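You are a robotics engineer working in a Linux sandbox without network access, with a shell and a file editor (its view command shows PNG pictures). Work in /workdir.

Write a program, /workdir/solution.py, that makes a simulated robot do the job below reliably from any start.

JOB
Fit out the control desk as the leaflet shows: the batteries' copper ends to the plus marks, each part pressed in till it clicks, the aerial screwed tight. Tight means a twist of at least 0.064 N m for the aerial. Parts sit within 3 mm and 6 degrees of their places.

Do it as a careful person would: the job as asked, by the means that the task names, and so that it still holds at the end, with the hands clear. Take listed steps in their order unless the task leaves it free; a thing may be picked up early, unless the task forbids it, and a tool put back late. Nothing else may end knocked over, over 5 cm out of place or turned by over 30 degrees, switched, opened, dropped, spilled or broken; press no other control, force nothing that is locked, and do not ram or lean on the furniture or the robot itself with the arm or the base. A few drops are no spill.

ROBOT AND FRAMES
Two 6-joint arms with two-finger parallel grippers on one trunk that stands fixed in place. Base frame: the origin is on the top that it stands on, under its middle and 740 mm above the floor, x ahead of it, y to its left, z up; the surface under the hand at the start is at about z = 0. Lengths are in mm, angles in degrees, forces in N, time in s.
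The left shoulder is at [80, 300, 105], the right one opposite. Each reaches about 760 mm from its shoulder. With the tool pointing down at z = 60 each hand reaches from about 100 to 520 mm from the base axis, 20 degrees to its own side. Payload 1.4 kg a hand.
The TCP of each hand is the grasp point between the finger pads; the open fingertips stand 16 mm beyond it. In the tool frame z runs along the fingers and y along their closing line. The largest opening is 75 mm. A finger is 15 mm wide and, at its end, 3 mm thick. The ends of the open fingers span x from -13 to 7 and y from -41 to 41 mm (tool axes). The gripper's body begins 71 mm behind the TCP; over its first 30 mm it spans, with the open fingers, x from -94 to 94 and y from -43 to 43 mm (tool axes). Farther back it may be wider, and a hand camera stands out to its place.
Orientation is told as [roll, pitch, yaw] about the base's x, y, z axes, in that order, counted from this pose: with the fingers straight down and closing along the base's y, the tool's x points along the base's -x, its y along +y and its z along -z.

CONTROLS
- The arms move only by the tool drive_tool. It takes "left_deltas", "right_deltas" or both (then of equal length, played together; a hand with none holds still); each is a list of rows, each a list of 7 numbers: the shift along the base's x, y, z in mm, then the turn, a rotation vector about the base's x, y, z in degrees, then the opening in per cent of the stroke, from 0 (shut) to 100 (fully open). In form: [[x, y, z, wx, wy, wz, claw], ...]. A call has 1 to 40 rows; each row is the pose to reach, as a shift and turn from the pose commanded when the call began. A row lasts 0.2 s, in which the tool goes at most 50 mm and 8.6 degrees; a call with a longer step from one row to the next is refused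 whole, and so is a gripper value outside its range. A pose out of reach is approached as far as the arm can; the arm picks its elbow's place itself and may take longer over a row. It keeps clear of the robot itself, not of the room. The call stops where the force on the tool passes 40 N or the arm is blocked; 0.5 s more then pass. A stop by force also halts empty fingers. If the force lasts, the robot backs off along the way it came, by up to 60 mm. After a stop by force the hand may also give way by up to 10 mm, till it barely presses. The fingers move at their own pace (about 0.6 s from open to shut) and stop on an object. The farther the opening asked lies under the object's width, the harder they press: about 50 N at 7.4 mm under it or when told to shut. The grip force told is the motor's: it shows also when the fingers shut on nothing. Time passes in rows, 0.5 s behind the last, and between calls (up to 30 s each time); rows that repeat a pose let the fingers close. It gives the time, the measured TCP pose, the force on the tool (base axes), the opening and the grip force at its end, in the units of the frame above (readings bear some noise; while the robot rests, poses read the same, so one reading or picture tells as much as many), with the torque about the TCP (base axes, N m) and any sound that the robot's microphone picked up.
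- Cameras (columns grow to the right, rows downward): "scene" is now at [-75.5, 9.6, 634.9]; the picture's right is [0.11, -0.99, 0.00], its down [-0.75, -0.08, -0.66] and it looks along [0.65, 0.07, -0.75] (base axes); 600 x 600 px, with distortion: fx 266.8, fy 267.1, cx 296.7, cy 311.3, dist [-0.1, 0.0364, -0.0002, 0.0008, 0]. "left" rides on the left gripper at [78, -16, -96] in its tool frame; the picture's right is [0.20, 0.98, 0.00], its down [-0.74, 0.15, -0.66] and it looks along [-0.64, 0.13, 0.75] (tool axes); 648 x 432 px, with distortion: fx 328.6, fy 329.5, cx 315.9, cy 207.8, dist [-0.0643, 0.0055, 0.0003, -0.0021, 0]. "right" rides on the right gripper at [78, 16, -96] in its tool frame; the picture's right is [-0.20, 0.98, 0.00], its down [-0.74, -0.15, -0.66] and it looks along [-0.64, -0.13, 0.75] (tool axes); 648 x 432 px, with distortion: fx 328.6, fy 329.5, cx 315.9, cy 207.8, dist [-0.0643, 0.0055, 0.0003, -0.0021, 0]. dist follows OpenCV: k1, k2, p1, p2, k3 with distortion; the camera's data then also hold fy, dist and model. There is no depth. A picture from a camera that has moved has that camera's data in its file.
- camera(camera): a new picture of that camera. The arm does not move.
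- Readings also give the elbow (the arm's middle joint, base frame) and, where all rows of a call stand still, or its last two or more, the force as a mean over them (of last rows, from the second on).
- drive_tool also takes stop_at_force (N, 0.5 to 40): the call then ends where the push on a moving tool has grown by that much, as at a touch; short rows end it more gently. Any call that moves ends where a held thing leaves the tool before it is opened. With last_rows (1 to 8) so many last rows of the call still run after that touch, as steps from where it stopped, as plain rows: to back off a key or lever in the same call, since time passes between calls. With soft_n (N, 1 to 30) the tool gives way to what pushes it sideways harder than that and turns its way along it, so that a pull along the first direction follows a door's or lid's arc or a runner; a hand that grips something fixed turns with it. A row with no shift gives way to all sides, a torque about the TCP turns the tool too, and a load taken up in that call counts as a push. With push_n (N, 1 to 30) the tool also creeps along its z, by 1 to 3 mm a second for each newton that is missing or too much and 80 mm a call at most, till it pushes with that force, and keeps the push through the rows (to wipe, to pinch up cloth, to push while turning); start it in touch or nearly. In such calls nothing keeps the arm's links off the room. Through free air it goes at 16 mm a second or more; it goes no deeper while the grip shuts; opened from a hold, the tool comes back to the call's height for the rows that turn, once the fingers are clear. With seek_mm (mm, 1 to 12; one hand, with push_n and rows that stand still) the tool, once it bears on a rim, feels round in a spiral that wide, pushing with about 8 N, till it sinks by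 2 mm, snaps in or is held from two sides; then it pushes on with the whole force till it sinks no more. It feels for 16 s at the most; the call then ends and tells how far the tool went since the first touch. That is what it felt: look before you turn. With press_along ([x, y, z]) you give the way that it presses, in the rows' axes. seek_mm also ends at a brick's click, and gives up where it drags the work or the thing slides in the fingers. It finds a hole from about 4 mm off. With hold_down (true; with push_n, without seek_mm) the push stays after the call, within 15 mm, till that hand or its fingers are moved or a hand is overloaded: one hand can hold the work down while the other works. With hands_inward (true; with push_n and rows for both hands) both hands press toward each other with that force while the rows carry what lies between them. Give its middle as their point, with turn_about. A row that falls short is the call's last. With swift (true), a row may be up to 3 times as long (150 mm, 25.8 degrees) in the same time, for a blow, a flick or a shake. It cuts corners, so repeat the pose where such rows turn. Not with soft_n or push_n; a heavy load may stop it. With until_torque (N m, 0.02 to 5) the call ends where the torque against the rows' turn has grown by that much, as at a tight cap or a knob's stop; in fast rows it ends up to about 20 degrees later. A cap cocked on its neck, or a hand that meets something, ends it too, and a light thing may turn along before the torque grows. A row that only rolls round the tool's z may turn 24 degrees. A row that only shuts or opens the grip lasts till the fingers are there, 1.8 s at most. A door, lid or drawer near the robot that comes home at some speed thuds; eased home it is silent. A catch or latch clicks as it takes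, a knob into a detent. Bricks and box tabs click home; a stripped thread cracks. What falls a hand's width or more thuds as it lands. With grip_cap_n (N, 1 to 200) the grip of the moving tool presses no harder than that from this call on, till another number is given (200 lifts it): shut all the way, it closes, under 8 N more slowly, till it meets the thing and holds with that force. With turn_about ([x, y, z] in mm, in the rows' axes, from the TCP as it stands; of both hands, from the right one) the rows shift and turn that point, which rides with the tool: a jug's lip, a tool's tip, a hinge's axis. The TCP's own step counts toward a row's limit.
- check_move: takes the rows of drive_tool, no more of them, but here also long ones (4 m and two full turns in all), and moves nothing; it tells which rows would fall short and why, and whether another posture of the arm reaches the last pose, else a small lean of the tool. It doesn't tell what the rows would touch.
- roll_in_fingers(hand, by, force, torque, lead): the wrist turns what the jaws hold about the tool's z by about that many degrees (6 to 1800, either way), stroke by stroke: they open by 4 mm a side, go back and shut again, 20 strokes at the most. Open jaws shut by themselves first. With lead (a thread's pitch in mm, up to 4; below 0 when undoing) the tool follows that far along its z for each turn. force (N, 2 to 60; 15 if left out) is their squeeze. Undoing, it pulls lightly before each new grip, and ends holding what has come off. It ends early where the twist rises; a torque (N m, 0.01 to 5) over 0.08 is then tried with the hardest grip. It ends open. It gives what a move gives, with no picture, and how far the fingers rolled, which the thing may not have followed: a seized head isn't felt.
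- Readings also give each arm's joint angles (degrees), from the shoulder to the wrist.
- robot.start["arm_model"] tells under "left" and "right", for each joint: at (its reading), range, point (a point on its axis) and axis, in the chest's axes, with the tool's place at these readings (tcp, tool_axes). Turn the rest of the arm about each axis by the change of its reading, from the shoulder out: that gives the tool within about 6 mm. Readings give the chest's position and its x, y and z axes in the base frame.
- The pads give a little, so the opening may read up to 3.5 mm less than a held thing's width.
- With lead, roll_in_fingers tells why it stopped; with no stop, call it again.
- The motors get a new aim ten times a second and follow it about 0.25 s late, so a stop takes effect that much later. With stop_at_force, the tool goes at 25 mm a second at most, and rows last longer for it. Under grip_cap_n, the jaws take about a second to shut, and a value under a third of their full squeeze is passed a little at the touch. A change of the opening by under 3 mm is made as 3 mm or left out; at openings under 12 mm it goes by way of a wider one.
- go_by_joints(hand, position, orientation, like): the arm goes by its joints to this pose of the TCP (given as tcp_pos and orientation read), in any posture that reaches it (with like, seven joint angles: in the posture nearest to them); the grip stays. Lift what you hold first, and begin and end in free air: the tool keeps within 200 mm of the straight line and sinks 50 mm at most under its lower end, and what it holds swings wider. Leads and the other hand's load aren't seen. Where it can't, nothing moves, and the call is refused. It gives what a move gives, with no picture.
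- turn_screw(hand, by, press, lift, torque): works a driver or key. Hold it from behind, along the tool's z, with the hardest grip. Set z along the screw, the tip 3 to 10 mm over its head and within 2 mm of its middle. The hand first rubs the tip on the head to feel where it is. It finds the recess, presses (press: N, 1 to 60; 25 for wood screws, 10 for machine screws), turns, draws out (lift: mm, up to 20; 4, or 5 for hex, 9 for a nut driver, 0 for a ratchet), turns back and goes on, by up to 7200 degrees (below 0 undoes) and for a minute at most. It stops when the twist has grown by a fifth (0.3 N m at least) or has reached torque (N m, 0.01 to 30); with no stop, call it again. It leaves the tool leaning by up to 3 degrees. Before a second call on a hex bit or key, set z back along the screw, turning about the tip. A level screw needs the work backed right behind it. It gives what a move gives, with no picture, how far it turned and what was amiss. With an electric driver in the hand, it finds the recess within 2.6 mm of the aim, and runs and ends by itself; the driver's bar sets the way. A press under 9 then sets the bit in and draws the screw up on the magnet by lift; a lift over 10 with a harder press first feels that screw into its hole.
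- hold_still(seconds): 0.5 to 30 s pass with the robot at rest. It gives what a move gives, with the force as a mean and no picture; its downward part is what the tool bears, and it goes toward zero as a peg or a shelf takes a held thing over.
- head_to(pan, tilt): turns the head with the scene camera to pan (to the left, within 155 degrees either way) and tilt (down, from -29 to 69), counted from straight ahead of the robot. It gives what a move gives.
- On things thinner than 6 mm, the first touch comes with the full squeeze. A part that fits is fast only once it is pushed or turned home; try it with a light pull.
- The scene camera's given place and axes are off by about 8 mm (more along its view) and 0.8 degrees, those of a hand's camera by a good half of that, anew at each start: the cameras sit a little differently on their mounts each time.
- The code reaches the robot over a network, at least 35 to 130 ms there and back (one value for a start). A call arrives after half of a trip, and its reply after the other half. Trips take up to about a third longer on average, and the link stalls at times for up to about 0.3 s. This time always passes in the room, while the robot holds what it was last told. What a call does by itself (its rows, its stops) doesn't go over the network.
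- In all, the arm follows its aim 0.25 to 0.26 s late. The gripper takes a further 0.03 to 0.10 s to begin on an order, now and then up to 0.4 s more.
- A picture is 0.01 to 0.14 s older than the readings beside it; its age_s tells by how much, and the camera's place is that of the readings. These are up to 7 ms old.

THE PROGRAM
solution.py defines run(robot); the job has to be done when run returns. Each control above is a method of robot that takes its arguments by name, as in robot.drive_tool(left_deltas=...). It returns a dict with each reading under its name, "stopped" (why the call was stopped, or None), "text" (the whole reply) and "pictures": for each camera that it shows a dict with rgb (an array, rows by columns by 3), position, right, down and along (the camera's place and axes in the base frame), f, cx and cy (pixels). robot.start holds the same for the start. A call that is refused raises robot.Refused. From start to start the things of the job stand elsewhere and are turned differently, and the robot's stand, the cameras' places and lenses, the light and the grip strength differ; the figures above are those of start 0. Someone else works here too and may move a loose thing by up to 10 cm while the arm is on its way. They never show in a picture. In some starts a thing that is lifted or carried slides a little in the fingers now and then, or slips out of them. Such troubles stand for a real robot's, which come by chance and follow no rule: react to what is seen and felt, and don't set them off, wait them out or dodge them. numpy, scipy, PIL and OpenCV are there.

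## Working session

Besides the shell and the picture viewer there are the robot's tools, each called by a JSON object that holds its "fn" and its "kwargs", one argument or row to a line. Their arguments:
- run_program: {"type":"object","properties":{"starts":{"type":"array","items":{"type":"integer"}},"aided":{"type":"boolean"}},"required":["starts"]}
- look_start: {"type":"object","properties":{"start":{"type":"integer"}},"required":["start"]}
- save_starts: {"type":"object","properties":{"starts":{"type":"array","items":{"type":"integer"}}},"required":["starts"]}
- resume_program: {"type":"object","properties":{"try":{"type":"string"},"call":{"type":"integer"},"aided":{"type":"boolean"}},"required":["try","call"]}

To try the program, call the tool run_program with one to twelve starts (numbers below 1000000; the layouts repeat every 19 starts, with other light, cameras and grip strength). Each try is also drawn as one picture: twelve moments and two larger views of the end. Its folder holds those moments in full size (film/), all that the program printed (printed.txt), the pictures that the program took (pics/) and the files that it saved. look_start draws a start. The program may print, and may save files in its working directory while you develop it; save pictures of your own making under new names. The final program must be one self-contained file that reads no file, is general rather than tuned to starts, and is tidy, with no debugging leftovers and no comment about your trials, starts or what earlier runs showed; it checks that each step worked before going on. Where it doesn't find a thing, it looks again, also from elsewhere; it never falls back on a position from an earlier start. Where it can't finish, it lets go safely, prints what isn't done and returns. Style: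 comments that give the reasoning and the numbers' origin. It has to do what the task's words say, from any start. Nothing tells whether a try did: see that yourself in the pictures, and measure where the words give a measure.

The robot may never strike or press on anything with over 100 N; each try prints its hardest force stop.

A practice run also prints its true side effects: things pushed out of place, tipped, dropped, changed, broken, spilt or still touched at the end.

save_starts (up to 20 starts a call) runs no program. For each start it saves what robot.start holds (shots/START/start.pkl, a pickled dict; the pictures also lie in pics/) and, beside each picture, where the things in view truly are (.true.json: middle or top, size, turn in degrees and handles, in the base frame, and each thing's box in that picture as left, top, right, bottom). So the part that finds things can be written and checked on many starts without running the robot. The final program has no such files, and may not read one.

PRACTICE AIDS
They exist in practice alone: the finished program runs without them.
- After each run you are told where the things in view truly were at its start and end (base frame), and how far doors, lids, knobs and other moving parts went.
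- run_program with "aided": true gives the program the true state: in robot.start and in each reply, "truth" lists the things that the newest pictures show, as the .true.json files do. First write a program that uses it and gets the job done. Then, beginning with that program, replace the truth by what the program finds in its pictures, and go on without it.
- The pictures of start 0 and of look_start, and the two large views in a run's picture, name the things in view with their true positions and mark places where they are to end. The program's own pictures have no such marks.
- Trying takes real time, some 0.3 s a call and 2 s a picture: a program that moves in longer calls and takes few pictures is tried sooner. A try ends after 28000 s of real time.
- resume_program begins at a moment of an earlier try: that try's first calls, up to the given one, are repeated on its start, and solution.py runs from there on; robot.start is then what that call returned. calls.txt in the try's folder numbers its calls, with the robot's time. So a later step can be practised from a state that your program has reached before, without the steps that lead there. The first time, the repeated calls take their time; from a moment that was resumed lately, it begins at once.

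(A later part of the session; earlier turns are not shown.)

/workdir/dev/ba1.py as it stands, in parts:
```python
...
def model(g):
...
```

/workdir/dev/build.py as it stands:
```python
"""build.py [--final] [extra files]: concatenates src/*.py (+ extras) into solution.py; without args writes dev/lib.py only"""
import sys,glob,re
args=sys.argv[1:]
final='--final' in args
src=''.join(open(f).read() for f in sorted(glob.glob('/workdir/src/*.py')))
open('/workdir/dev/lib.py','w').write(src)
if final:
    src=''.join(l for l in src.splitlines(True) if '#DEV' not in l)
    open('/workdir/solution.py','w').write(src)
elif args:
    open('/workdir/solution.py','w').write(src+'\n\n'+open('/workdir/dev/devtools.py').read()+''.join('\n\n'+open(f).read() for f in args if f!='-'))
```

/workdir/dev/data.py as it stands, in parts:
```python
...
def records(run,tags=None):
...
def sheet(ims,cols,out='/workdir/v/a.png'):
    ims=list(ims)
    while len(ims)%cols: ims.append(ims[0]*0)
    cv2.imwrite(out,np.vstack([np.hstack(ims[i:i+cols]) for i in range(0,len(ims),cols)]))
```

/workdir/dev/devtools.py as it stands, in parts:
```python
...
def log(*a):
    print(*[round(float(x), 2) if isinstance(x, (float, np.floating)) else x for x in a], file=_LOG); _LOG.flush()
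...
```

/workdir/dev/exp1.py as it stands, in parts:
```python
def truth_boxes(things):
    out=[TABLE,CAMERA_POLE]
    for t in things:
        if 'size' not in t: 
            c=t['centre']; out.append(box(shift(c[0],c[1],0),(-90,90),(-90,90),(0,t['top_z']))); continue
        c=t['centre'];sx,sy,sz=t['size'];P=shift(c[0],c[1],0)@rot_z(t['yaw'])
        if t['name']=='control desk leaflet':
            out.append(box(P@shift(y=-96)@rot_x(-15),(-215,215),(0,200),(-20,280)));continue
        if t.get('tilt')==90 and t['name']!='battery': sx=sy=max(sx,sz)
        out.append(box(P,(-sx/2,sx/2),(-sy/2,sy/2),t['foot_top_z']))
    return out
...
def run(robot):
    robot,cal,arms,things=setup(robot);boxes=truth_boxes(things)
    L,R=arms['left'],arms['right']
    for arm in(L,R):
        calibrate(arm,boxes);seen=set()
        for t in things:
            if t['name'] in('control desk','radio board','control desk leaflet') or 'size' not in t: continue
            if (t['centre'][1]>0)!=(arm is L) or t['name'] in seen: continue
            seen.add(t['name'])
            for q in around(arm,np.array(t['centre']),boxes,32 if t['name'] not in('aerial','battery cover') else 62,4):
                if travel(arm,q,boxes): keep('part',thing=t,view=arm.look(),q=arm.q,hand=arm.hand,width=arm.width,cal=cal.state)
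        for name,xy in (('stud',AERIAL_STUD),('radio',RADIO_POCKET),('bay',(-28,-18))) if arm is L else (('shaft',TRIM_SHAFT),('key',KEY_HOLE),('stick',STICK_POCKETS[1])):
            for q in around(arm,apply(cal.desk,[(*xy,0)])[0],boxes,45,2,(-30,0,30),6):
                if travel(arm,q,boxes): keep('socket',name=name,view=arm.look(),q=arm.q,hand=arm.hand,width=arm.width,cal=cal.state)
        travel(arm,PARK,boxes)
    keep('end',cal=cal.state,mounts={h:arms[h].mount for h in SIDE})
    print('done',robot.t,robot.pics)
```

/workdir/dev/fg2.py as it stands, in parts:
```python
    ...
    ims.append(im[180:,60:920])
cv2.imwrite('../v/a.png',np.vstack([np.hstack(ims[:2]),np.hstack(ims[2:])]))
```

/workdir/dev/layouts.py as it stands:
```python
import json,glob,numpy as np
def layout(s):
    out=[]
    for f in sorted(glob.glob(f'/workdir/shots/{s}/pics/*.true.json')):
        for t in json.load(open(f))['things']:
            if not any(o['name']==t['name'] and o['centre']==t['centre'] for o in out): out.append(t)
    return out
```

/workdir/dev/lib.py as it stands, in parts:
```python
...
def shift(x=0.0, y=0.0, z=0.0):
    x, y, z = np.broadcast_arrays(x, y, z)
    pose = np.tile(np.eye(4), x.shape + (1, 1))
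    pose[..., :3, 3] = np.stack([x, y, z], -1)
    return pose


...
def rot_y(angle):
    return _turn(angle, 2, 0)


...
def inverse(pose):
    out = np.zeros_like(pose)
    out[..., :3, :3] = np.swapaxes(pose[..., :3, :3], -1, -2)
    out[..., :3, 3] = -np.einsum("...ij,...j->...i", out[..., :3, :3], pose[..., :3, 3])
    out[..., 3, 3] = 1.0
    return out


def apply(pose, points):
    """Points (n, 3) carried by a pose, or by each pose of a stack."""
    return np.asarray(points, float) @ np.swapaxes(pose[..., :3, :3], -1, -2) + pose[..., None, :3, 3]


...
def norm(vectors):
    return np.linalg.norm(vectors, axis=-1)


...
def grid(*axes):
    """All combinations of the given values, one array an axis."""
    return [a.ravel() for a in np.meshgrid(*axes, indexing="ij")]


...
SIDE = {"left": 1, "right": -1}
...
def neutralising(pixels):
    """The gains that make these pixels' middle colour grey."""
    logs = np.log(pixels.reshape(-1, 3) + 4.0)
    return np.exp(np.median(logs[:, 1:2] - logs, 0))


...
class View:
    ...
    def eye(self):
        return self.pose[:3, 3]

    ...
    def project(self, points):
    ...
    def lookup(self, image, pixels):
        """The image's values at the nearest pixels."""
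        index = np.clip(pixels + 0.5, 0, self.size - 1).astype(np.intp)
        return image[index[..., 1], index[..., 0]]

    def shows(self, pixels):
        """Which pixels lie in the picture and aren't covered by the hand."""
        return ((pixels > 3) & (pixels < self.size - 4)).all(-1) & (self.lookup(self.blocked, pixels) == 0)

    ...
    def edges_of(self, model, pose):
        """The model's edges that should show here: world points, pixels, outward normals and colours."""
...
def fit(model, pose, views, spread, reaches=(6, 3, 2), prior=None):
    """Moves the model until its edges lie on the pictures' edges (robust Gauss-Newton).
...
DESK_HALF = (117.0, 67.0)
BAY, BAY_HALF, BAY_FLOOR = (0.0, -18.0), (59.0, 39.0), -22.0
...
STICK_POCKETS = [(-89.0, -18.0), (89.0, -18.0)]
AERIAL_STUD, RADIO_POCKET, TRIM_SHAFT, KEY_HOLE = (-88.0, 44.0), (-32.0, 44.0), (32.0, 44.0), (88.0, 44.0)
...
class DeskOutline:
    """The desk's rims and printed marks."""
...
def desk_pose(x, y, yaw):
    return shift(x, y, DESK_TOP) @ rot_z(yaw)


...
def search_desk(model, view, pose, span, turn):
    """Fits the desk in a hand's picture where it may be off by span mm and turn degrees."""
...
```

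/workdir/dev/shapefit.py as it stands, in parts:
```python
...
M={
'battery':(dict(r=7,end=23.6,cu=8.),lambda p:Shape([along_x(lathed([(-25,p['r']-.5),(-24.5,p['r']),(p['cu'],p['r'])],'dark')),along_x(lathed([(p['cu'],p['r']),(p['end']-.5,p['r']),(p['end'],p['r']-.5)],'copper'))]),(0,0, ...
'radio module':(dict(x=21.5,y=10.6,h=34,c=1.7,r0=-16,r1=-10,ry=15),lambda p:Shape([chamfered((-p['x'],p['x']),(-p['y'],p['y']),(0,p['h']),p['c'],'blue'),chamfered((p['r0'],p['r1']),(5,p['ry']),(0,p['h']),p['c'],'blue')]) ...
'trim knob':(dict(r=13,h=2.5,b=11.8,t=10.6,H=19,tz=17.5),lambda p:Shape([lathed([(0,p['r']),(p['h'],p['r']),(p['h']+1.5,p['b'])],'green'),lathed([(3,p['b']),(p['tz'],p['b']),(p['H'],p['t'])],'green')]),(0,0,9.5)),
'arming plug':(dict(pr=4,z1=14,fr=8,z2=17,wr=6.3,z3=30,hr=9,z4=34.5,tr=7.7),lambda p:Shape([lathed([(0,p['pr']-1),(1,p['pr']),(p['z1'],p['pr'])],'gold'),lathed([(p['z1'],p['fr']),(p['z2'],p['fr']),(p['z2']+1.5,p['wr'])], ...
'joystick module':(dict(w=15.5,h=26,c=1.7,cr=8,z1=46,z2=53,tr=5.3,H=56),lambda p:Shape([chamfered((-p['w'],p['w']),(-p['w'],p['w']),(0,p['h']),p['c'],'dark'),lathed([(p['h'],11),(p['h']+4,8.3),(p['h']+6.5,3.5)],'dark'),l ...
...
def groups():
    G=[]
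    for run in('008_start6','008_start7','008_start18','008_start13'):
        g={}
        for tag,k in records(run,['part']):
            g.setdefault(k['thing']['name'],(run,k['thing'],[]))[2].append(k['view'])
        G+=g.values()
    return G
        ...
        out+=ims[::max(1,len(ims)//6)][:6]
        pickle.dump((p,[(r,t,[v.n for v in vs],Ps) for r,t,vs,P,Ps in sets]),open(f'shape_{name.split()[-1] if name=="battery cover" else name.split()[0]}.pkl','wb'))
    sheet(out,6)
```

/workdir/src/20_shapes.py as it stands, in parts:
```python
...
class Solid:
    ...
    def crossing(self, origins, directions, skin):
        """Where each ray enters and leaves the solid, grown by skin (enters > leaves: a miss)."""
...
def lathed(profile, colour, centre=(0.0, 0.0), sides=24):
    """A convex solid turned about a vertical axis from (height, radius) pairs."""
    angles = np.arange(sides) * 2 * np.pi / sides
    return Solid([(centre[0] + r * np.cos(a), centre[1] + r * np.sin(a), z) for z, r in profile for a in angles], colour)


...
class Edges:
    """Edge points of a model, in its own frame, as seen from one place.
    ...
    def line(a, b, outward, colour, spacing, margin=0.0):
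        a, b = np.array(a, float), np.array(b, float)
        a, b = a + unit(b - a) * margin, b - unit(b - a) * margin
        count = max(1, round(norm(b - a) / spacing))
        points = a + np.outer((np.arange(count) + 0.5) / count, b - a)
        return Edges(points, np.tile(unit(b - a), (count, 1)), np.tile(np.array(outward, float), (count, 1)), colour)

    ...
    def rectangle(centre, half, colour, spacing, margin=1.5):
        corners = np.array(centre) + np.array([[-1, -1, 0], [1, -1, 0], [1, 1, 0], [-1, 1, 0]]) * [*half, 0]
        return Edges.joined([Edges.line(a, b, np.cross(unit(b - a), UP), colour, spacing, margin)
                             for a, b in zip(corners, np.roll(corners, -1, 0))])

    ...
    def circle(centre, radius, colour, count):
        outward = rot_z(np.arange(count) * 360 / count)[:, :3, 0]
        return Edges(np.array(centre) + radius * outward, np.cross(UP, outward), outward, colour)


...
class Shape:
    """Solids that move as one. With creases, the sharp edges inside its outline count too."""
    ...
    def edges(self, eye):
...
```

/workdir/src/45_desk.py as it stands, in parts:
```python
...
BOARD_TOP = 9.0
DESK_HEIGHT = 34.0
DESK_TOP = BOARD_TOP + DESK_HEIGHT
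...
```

View /workdir/v/a.png

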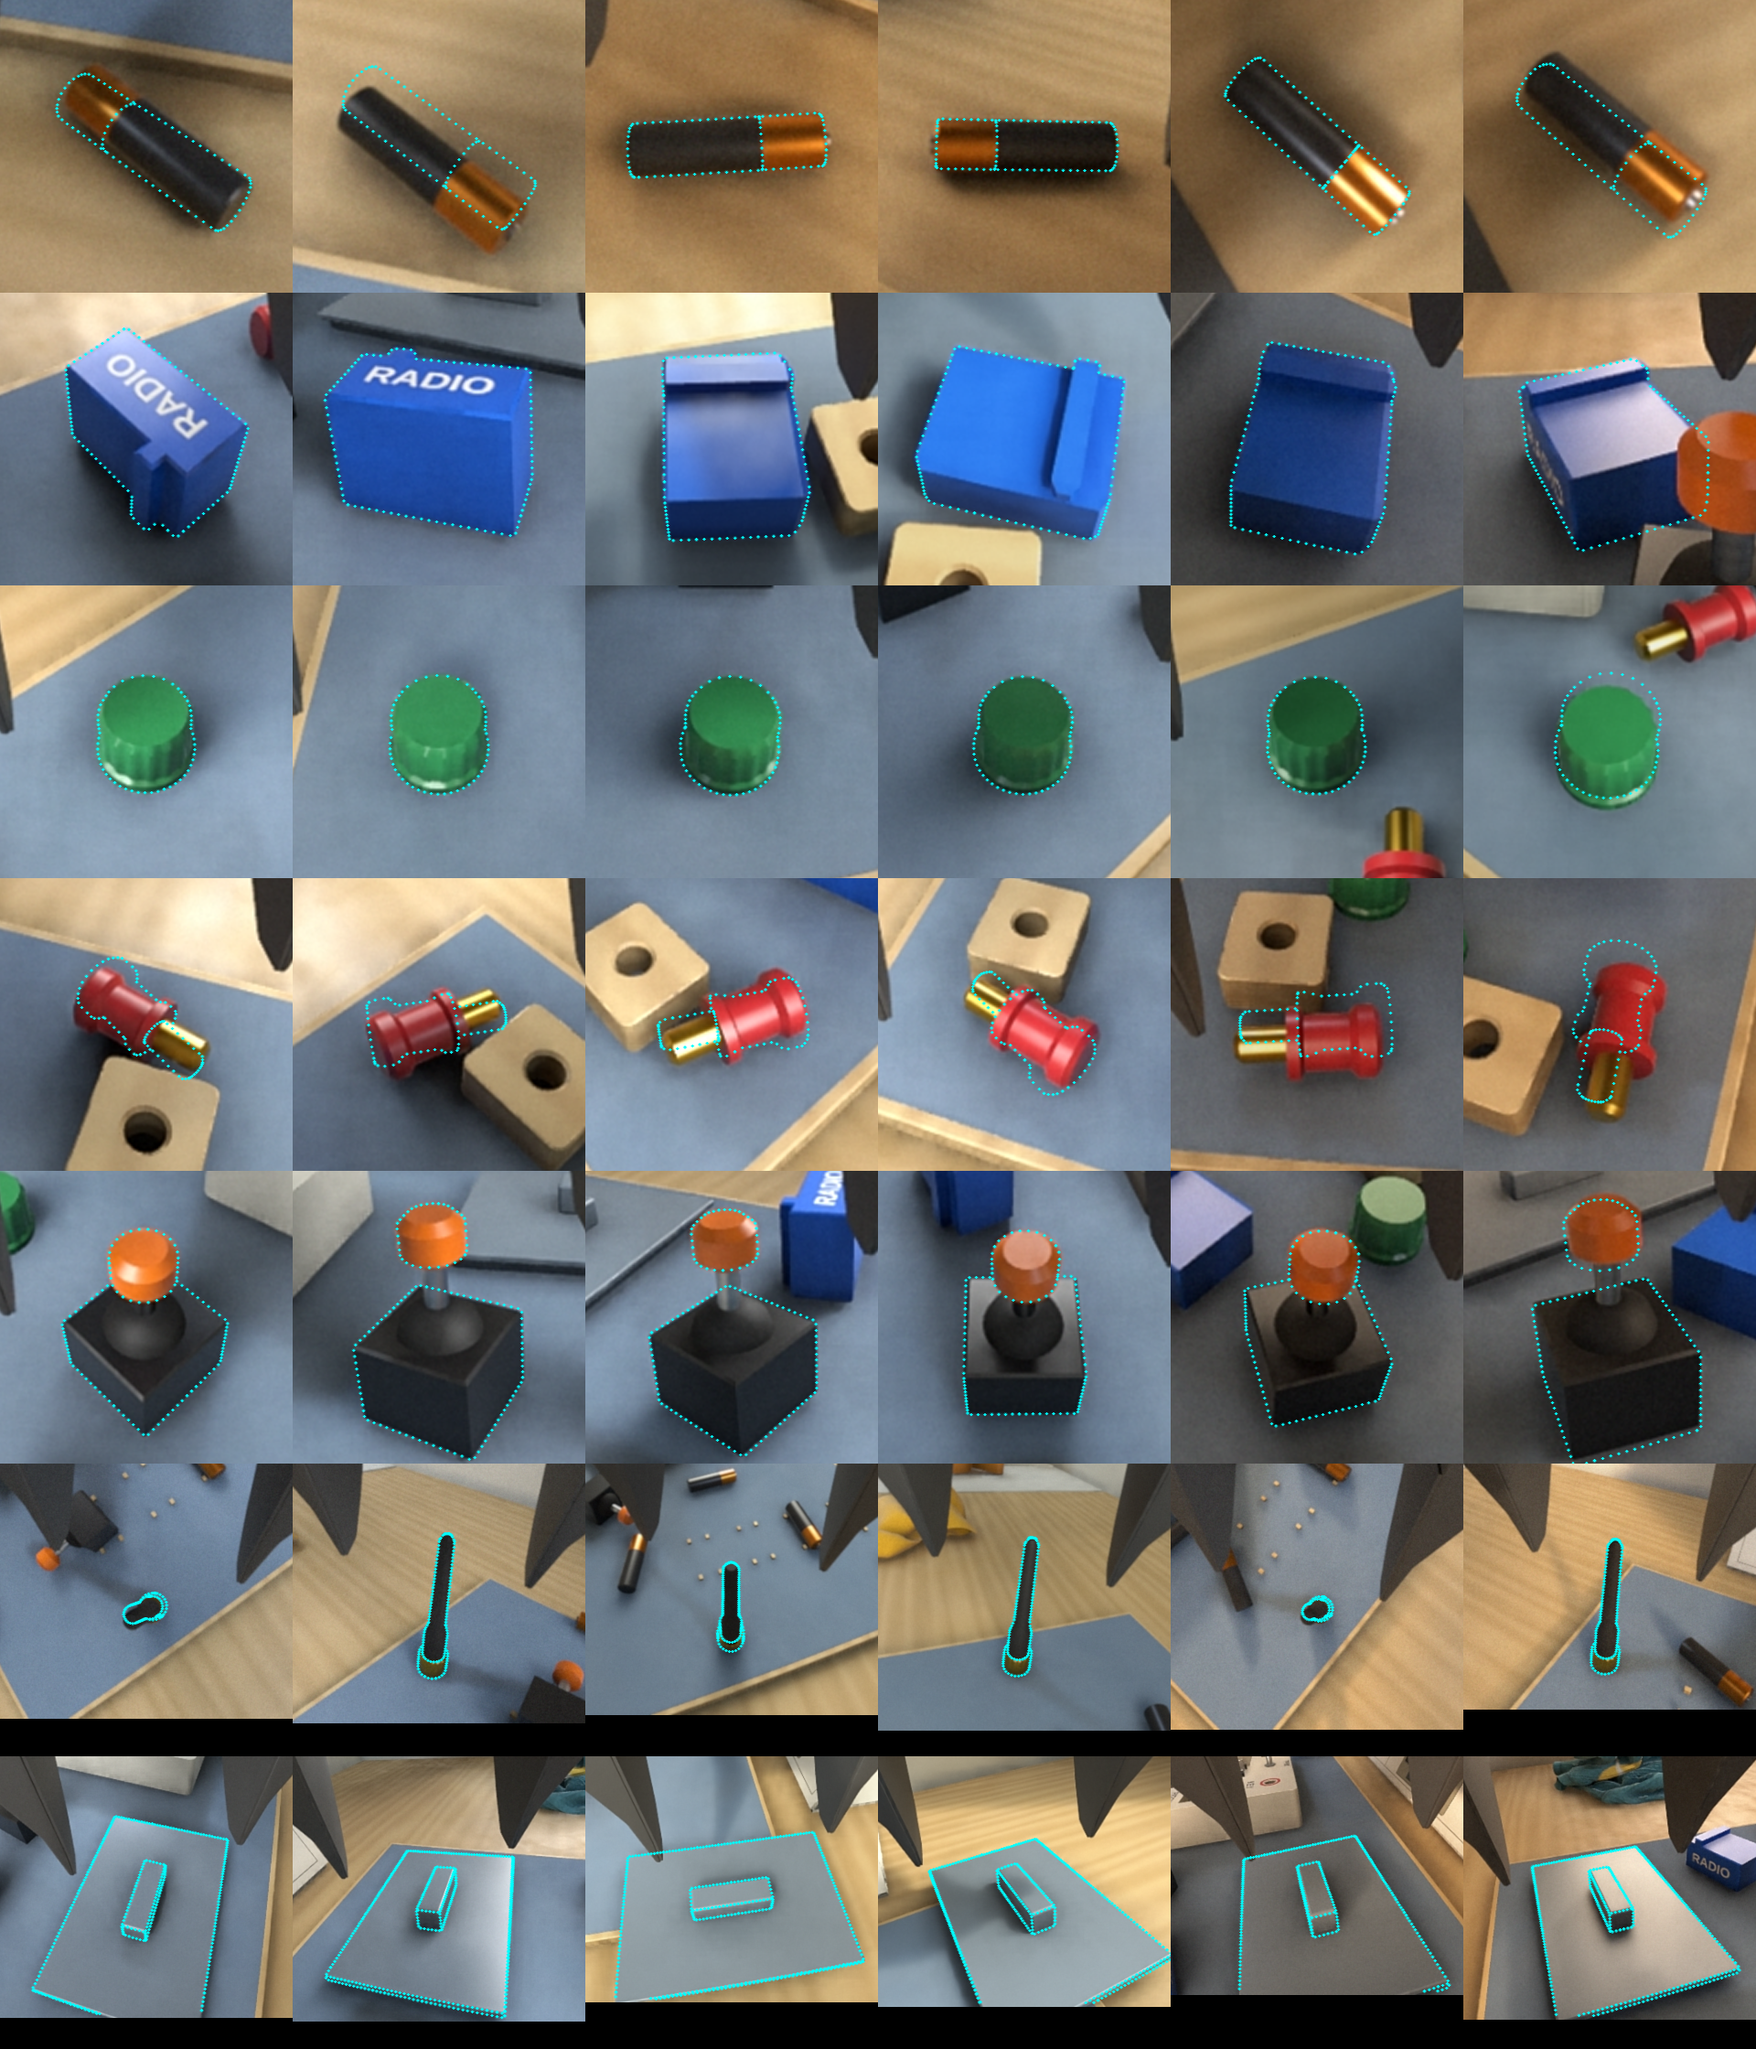

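```bash
cd /workdir/dev; cat > t7.py <<'E'
from data import *
V=[]
for run in('008_start6','008_start7','008_start18'):
    for tag,k in records(run,['socket','desk']):
        v=k['view'];P=k['fit'] if tag=='desk' else search_desk(DeskOutline(),v,desk_pose(*k['cal'][18:]),9,2.5).pose
        f=fit(DeskOutline(),P,[v],[5,5,5,2,2,2],(6,4,3,2))
        if f.share>0.8 and f.count>100: V.append((v,f.pose))
print(len(V))
class E:
    def __init__(s,fn): s.edges=fn
def scan(name,make,vals,hide=None):
    out=[]
    for x in vals:
        m=make(x);t=0;n=0
        for v,P in V:
            pts,px,nr,col=v.edges_of(m,P)
            if not len(pts): continue
            g=cv2.remap(v.rgb,np.stack([px+0.7*nr,px-0.7*nr],1).astype(np.float32),None,cv2.INTER_LINEAR)
            t+=np.sqrt(norm(g[:,0]-g[:,1])).sum();n+=len(pts)
        out.append(t/max(n,1))
    out=np.array(out);pk=[i for i in range(1,len(out)-1) if out[i]>out[i-1] and out[i]>=out[i+1]];pk.sort(key=lambda i:-out[i])
    print(name,[(round(float(vals[i]),2),round(float(out[i]),3)) for i in pk[:3]])
def pocket(c,h,z):
    e=Edges.rectangle((*c,z),h,'any',2.0)
    def fn(eye):
        p=e.points;r=p+(eye-p)*(-p[:,2]/(eye[2]-p[:,2]))[:,None]
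        return e[(abs(r[:,:2]-c)<np.array(h)-1.5).all(1)]
    return E(fn)
def foot(z):
    e=Edges.rectangle((0,0,z),DESK_HALF,'any',3.0,8)
    return E(lambda eye:e[np.sum(e.outward*(eye-e.points),1)>25])
scan('foot',foot,np.arange(-46,-28,0.5))
scan('stickdepth',lambda z:pocket(STICK_POCKETS[1],(16,16),z),np.arange(-26,-6,0.5))
scan('stickdepth0',lambda z:pocket(STICK_POCKETS[0],(16,16),z),np.arange(-26,-6,0.5))
scan('radiodepth',lambda z:pocket(RADIO_POCKET,(22,11),z),np.arange(-28,-6,0.5))
scan('baydepth',lambda z:pocket(BAY,BAY_HALF,z),np.arange(-28,-14,0.5))
for nm,c,h in(('stick0',STICK_POCKETS[0],(16,16)),('stick1',STICK_POCKETS[1],(16,16)),('radio',RADIO_POCKET,(22,11)),('bay',BAY,BAY_HALF)):
    for ax in(0,1):
        for s in(-1,1):
            def mk(x):
                a=np.array([*c,0.]);b=a.copy();a[ax]=b[ax]=x;a[1-ax]-=h[1-ax]-3;b[1-ax]+=h[1-ax]-3
                return E(lambda eye:Edges.line(a,b,np.eye(3)[ax],'any',2))
            scan(f'{nm} {"xy"[ax]}{s}',mk,c[ax]+s*h[ax]+np.arange(-1.2,1.21,0.1))
scan('slot x',lambda x:E(lambda eye:Edges.line((x,56,0),(x,58.5,0),(1,0,0),'any',.5)),np.arange(-52,-36,0.2))
scan('slot y',lambda y:E(lambda eye:Edges.line((-46,y,0),(-42,y,0),(0,1,0),'any',.5)),np.arange(56,62,0.2))
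for nm,c in(('stud',AERIAL_STUD),('shaft',TRIM_SHAFT)):
    scan(nm+' top',lambda z:E(lambda eye:Edges.circle((*c,z),2.3,'any',16)),np.arange(7,22,0.4))
    mk=lambda x,y,r:Shape([lathed([(5,r),(10,r)],'any',(x,y))])
    def side(x,y,r):
        s=mk(x,y,r)
        def fn(eye):
            e=s.edges(eye);return e[abs(e.along[:,2])>.9]
        return E(fn)
    scan(nm+' r',lambda r:side(*c,r),np.arange(2,4.5,0.1));scan(nm+' x',lambda x:side(x,c[1],3.05),c[0]+np.arange(-2,2,0.1));scan(nm+' y',lambda y:side(c[0],y,3.05),c[1]+np.arange(-2,2,0.1))
scan('key r',lambda r:E(lambda eye:Edges.circle((*KEY_HOLE,0),r,'any',24)),np.arange(3,11,0.1))
scan('key x',lambda x:E(lambda eye:Edges.circle((x,44,0),9.3,'any',24)),np.arange(87,89,0.1))
scan('key y',lambda y:E(lambda eye:Edges.circle((88,y,0),9.3,'any',24)),np.arange(43,45,0.1))
# rectified bay
ims=[]
for v,P in V:
    if v.n in(12,13,14,15) and len(ims)<6:
        x,y=np.meshgrid(np.arange(-64,64,0.2),np.arange(24,-60,-0.2));px=v.project(apply(P,np.c_[x.ravel(),y.ravel(),0*x.ravel()-22])).reshape(*x.shape,2)
        im=cv2.remap(v.picture['rgb'][...,::-1],px.astype(np.float32),None,cv2.INTER_CUBIC);cv2.putText(im,str(apply(inverse(P),[v.eye])[0]),(3,14),0,0.5,(0,255,255),1);ims.append(im)
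sheet(ims,3)
E
python3 t7.py
```

```text
39
foot [(-35.5, 0.481)]
stickdepth [(-14.0, 0.229), (-18.5, 0.221), (-22.5, 0.204)]
stickdepth0 [(-14.0, 0.242), (-18.5, 0.224), (-22.5, 0.208)]
radiodepth [(-13.5, 0.247), (-9.5, 0.181), (-18.0, 0.179)]
baydepth [(-22.0, 0.255), (-15.5, 0.219), (-27.5, 0.197)]
stick0 x-1 [(-105.0, 0.56)]
stick0 x1 [(-73.0, 0.612)]
stick0 y-1 [(-34.0, 0.729)]
stick0 y1 [(-2.0, 0.561)]
stick1 x-1 [(73.0, 0.594)]
stick1 x1 [(105.0, 0.595)]
stick1 y-1 [(-34.1, 0.731)]
stick1 y1 [(-2.0, 0.583)]
radio x-1 [(-54.0, 0.601)]
radio x1 [(-10.0, 0.639)]
radio y-1 [(32.9, 0.649)]
radio y1 [(55.0, 0.497)]
bay x-1 [(-59.0, 0.594)]
bay x1 [(59.0, 0.579)]
bay y-1 [(-57.0, 0.665)]
bay y1 [(21.0, 0.482)]
slot x [(-40.4, 0.592), (-47.6, 0.575), (-44.2, 0.218)]
slot y [(59.6, 0.608)]
stud top [(7.8, 0.368), (9.0, 0.368), (11.4, 0.363)]
stud r [(4.2, 0.355), (3.9, 0.353)]
stud x [(-86.3, 0.405), (-86.5, 0.404), (-86.9, 0.397)]
stud y [(45.0, 0.44), (43.8, 0.381), (42.9, 0.352)]
shaft top [(15.8, 0.274), (12.2, 0.27)]
shaft r [(2.9, 0.311)]
shaft x [(32.8, 0.318), (32.1, 0.311)]
shaft y [(43.9, 0.311)]
key r [(4.8, 0.568), (9.4, 0.552), (7.0, 0.516)]
key x [(88.0, 0.547)]
key y [(44.1, 0.55)]
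```

View /workdir/v/a.png

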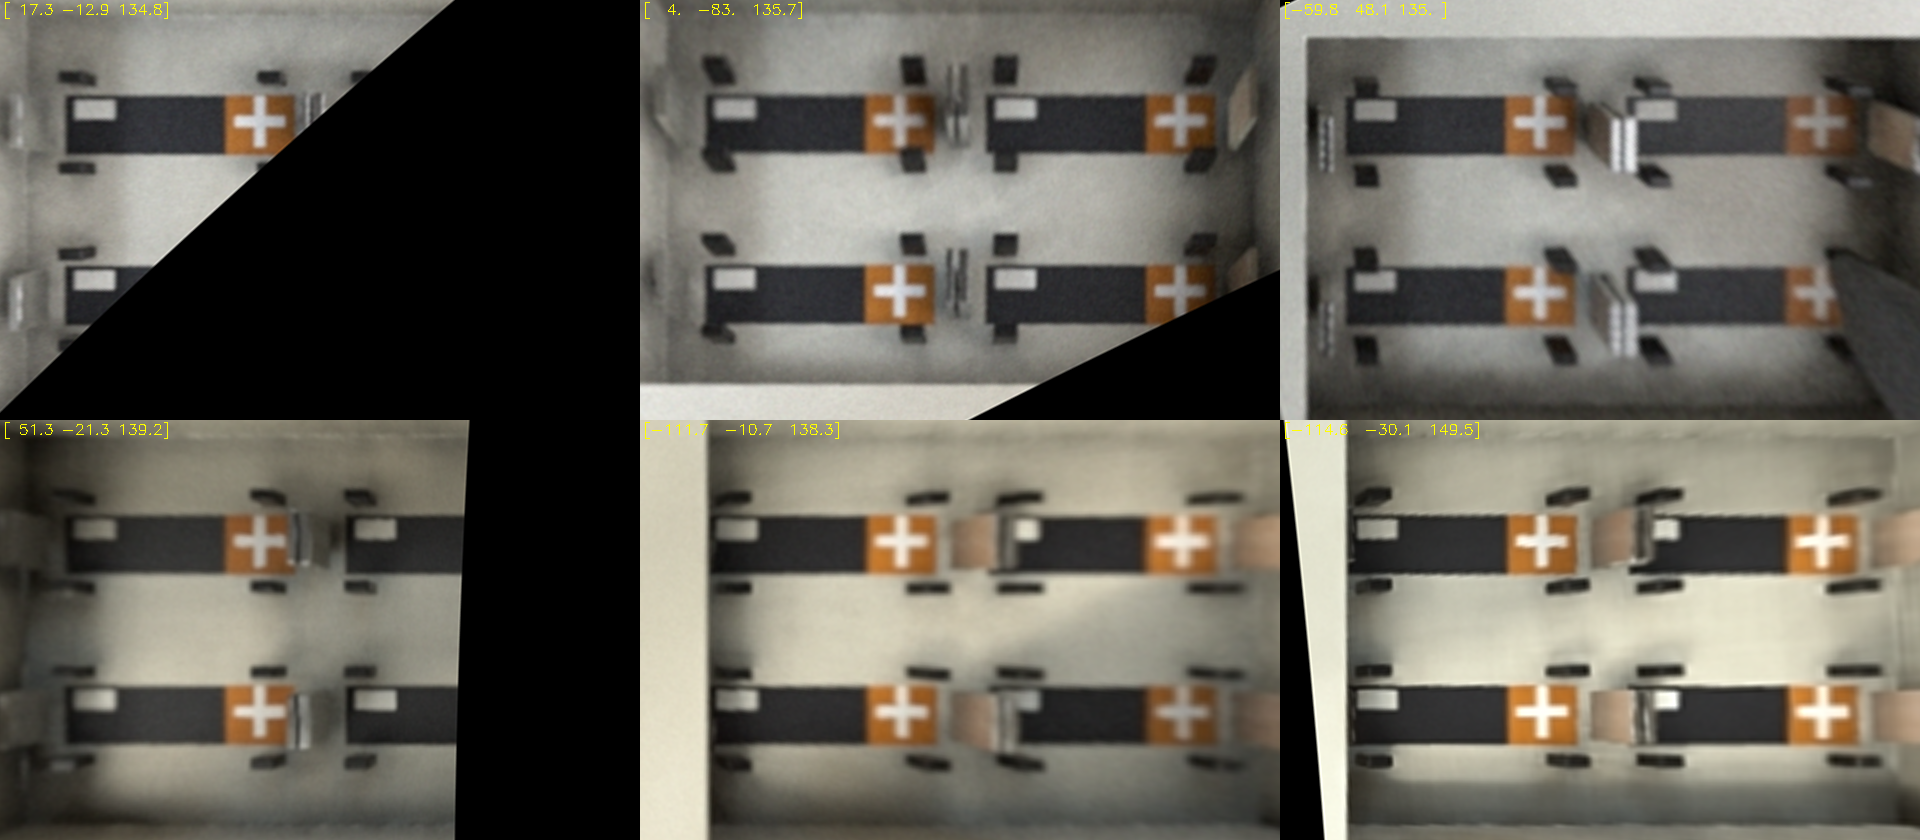

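```bash
cd /workdir && sed -i 's/^DESK_HEIGHT = 34.0/DESK_HEIGHT = 36.0/' src/45_desk.py && python3 dev/build.py && cd dev && cat > t8.py <<'E'
from shapefit import *
import matplotlib; matplotlib.use('Agg')
E
python3 -c "import matplotlib" 2>&1 | tail -1; cat > t8.py <<'E'
from shapefit import *
S={}
def add(c,px): S.setdefault(c,[]).append(px)
R={run:records(run) for run in('008_start6','008_start7','008_start18','008_start13')}
bal={}
for run in R:
    for h in SIDE:
        px=[]
        for tag,k in R[run]:
            if tag=='desk' and k['hand']==h:
                v=k['view'];p=v.project(apply(k['fit'],[(x,y,0) for x in np.arange(-110,111,10) for y in(25,28,-62)]));px.append(v.lookup(v.picture['rgb'],p[v.shows(p)]))
        bal[run,h]=neutralising(np.concatenate(px));print(run,h,bal[run,h].round(2).tolist(),[neutralising(p).round(2).tolist() for p in px])
def label(v,model,P):
    px=v.project(apply(P,model.corners));lo=np.maximum(px.min(0)-14,0);hi=np.minimum(px.max(0)+14,v.size-1)
    x,y=grid(np.arange(int(lo[0]),int(hi[0])),np.arange(int(lo[1]),int(hi[1])));px=np.c_[x,y]
    rays=v.rays(px)@P[:3,:3];eye=apply(inverse(P),[v.eye]);best=np.full(len(px),np.inf);lab=np.full(len(px),-1);near=np.zeros(len(px),bool)
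    for i,s in enumerate(model.solids):
        a,b=s.crossing(eye,rays,-1.0);hit=(a<b)&(a<best);best[hit]=a[hit];lab[hit]=i
        a,b=s.crossing(eye,rays,2.0);near|=a<b
    ok=v.shows(px)
    return px[ok],lab[ok],near[ok]
for name in M:
    p,sets=pickle.load(open(f'shape_{name.split()[-1] if name=="battery cover" else name.split()[0]}.pkl','rb'));model=M[name][1](p)
    for run,t,ns,Ps in sets:
        for n,P in zip(ns,Ps):
            k=[k for tag,k in R[run] if tag=='part' and k['view'].n==n][0];v=k['view'];v.balance=bal[run,k['hand']].astype(np.float32)
            if name=='arming plug':
                P=max((fit(model,P@shift(z=18)@rot_y(a)@shift(z=-18),[v],[5,5,2,1,1,20],(8,6,4,3,2)) for a in(-25,-12,0,12,25)),key=lambda f:f.share).pose
            f=fit(model,P,[v],[3,3,3,1,1,3],(8,5,3,2))
            if f.share<0.75: continue
            px,lab,near=label(v,model,f.pose);rgb=v.lookup(v.rgb,px)
            for i,s in enumerate(model.solids): add(name[:5]+' '+s.colour,rgb[lab==i][::3])
            add('around '+('wood' if t['foot_top_z'][0]<3 else 'board'),rgb[~near][::5])
im=np.zeros((900,900,3),np.uint8)+40
for c,L in S.items():
    rgb=np.concatenate(L);l=np.log(rgb+0.03);w,co=l[:,0]-l[:,1],l[:,2]-l[:,1]
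    print(f'{c:14s}',len(L),'warm',np.percentile(w,[3,15,50,85,97]).round(2).tolist(),'cool',np.percentile(co,[3,15,50,85,97]).round(2).tolist(),'val',np.percentile(rgb.max(1),[3,15,50,85,97]).round(2).tolist())
    for a,b,col in list(zip(w,co,rgb))[::max(1,len(w)//4000)]: cv2.circle(im,(int(450+a*250),int(400-b*250)),1,(np.clip(col[::-1]/col.max(),0,1)*255).tolist(),-1)
for t in np.arange(-1.5,1.6,0.5):
    cv2.line(im,(int(450+t*250),0),(int(450+t*250),900),(90,90,90));cv2.line(im,(0,int(400-t*250)),(900,int(400-t*250)),(90,90,90));cv2.putText(im,str(t),(int(450+t*250),12),0,.4,(255,255,255));cv2.putText(im,str(t),(0,int(400-t*250)),0,.4,(255,255,255))
cv2.imwrite('../v/a.png',im)
E
python3 t8.py | sed 's/0000*[0-9]*//g; s/9999*[0-9]*/9/g' | cut -c1-170
```

```text
ModuleNotFoundError: No module named 'matplotlib'
008_start6 left [1.0, 1.0, 1.03] [[1.0, 1.0, 1.04], [1.0, 1.0, 1.02], [1.0, 1.0, 1.04]]
008_start6 right [1.0, 1.0, 1.05] [[1.0, 1.0, 1.05], [1.0, 1.0, 1.05], [1.0, 1.0, 1.04]]
008_start7 left [0.99, 1.0, 1.1] [[0.99, 1.0, 1.1], [0.99, 1.0, 1.1], [0.99, 1.0, 1.1]]
008_start7 right [1.0, 1.0, 1.08] [[1.0, 1.0, 1.09], [1.0, 1.0, 1.09], [1.0, 1.0, 1.08]]
008_start18 left [0.92, 1.0, 1.16] [[0.91, 1.0, 1.17], [0.93, 1.0, 1.16], [0.92, 1.0, 1.16]]
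008_start18 right [0.91, 1.0, 1.16] [[0.9, 1.0, 1.18], [0.9, 1.0, 1.16], [0.92, 1.0, 1.12]]
008_start13 left [0.92, 1.0, 1.13] [[0.92, 1.0, 1.14], [0.92, 1.0, 1.13], [0.92, 1.0, 1.13]]
008_start13 right [0.89, 1.0, 1.18] [[0.89, 1.0, 1.19], [0.89, 1.0, 1.18], [0.89, 1.0, 1.18]]
batte dark     3 warm [-0.06, 0.0, 0.05, 0.12, 0.25] cool [-0.33, -0.14, -0.02, 0.04, 0.15] val [0.14, 0.18, 0.23, 0.31, 0.54]
batte copper   3 warm [-0.06, 0.18, 0.55, 0.62, 0.7] cool [-1.91, -1.6, -1.24, -0.47, -0.06] val [0.4, 0.54, 0.84, 1.49, 1.7]
around wood    3 warm [0.1, 0.12, 0.16, 0.2, 0.22] cool [-0.37, -0.33, -0.27, -0.21, -0.17] val [0.35, 0.59, 0.78, 1.03, 1.14]
radio blue     30 warm [-1.05, -0.93, -0.71, -0.3, -0.04] cool [0.18, 0.59, 0.76, 0.83, 0.9] val [0.43, 0.67, 1.11, 1.34, 1.58]
around board   51 warm [-0.18, -0.15, -0.12, 0.13, 0.18] cool [-0.33, -0.23, 0.16, 0.2, 0.26] val [0.3, 0.5, 0.79, 0.98, 1.14]
trim  green    12 warm [-0.97, -0.94, -0.85, -0.67, -0.45] cool [-0.5, -0.49, -0.43, -0.33, -0.18] val [0.31, 0.4, 0.61, 0.74, 0.81]
joyst dark     14 warm [-0.16, -0.13, -0.01, 0.05, 0.1] cool [-0.09, -0.01, 0.06, 0.17, 0.2] val [0.12, 0.15, 0.21, 0.33, 0.58]
joyst orange   7 warm [0.33, 0.54, 0.66, 0.71, 0.74] cool [-1.31, -1.07, -0.74, -0.44, -0.14] val [0.7, 0.8, 0.98, 1.22, 1.32]
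aeria gold     14 warm [0.03, 0.08, 0.13, 0.21, 0.27] cool [-1.09, -0.91, -0.69, -0.38, -0.15] val [0.18, 0.26, 0.38, 0.51, 0.71]
aeria dark     28 warm [-0.04, -0.02, 0.01, 0.06, 0.11] cool [-0.15, -0.04, 0.02, 0.05, 0.08] val [0.13, 0.16, 0.21, 0.26, 0.31]
batte slate    18 warm [-0.11, -0.09, -0.08, -0.05, -0.03] cool [0.05, 0.07, 0.11, 0.13, 0.14] val [0.42, 0.61, 0.78, 0.88, 1.25]
```

View /workdir/v/a.png

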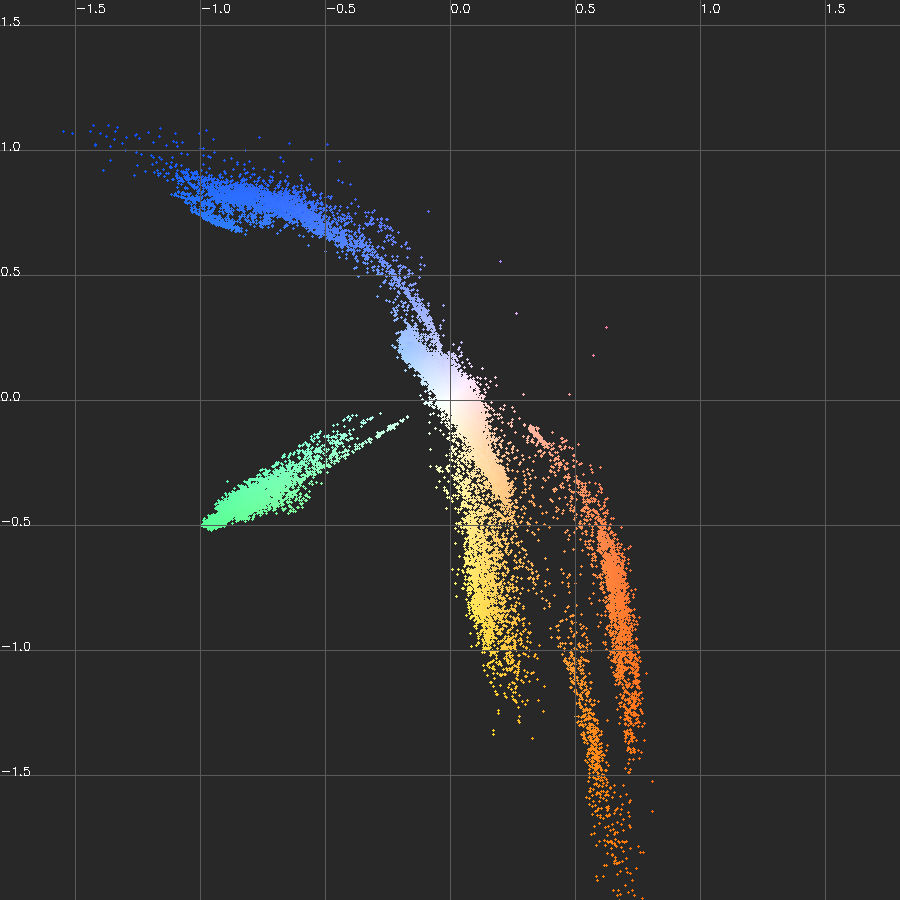

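```bash
cd /workdir/dev; cat > t9.py <<'E'
from data import *
from layouts import *
R=records('008_start7');ims=[]
B=shift(320,40,9)
def rect(v,off,z,x0,x1,y0,y1,s=0.3):
    y,x=np.meshgrid(np.arange(y1,y0,-s),np.arange(x1,x0,-s));px=v.project(apply(B@shift(*off),np.c_[x.ravel(),y.ravel(),0*x.ravel()+z])).reshape(*x.shape,2)
    im=cv2.remap(v.picture['rgb'][...,::-1],px.astype(np.float32),None,cv2.INTER_CUBIC)
    for t in range(int(np.ceil(x0/20))*20,x1,20): cv2.line(im,(0,int((x1-t)/s)),(12,int((x1-t)/s)),(0,255,255));cv2.putText(im,str(t),(14,int((x1-t)/s)+4),0,.4,(0,255,255))
    for t in range(int(np.ceil(y0/20))*20,y1,20): cv2.line(im,(int((y1-t)/s),0),(int((y1-t)/s),12),(0,255,255));cv2.putText(im,str(t),(int((y1-t)/s)-10,24),0,.4,(0,255,255))
    return im
V={k['view'].n:k['view'] for t,k in R if 'view' in k}
for n in(4,5,6,7): ims.append(rect(V[n],(3,4.9,-5),0,-100,110,170,315))
V={k['view'].n:k['view'] for t,k in records('008_start6') if 'view' in k};B=shift(320,-10,9)
for n in(27,31,33,34): ims.append(cv2.copyMakeBorder(rect(V[n],(-5.5,-4,-4.5),14,-160,-60,-320,-175),0,ims[0].shape[0]-334,0,0,0)[:ims[0].shape[0]])
im=np.vstack([np.hstack(ims[:4]),np.hstack(ims[4:])[:340]]);cv2.imwrite('../v/a.png',im)
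for s in(6,7,12,15,17): print([(t['centre'],t['size'],t['yaw'],t['tilt'],t['foot_top_z']) for t in layout(s) if t['name'] in('radio board','control desk leaflet')])
E
python3 t9.py
```

```text
[([605.0, -68.0, 133.0], [420.0, 193.0, 265.0], -89.0, 0, [0.0, 265.0]), ([320.0, -10.0, 12.0], [620.0, 300.0, 23.0], -90.0, 0, [0.0, 23.0])]
[([320.0, 40.0, 12.0], [620.0, 300.0, 23.0], -90.0, 0, [0.0, 23.0]), ([599.0, 15.0, 133.0], [420.0, 193.0, 265.0], -90.0, 0, [0.0, 265.0])]
[([592.0, 96.0, 133.0], [420.0, 193.0, 265.0], -88.0, 0, [0.0, 265.0]), ([320.0, 40.0, 12.0], [620.0, 300.0, 23.0], -90.0, 0, [0.0, 23.0])]
[([605.0, 91.0, 133.0], [420.0, 193.0, 265.0], -88.0, 0, [0.0, 265.0]), ([320.0, 40.0, 12.0], [620.0, 300.0, 23.0], -90.0, 0, [0.0, 23.0])]
[([317.0, 41.0, 12.0], [620.0, 300.0, 23.0], -89.0, 0, [0.0, 23.0]), ([601.0, 7.0, 133.0], [420.0, 193.0, 265.0], -94.0, 0, [0.0, 265.0])]
```

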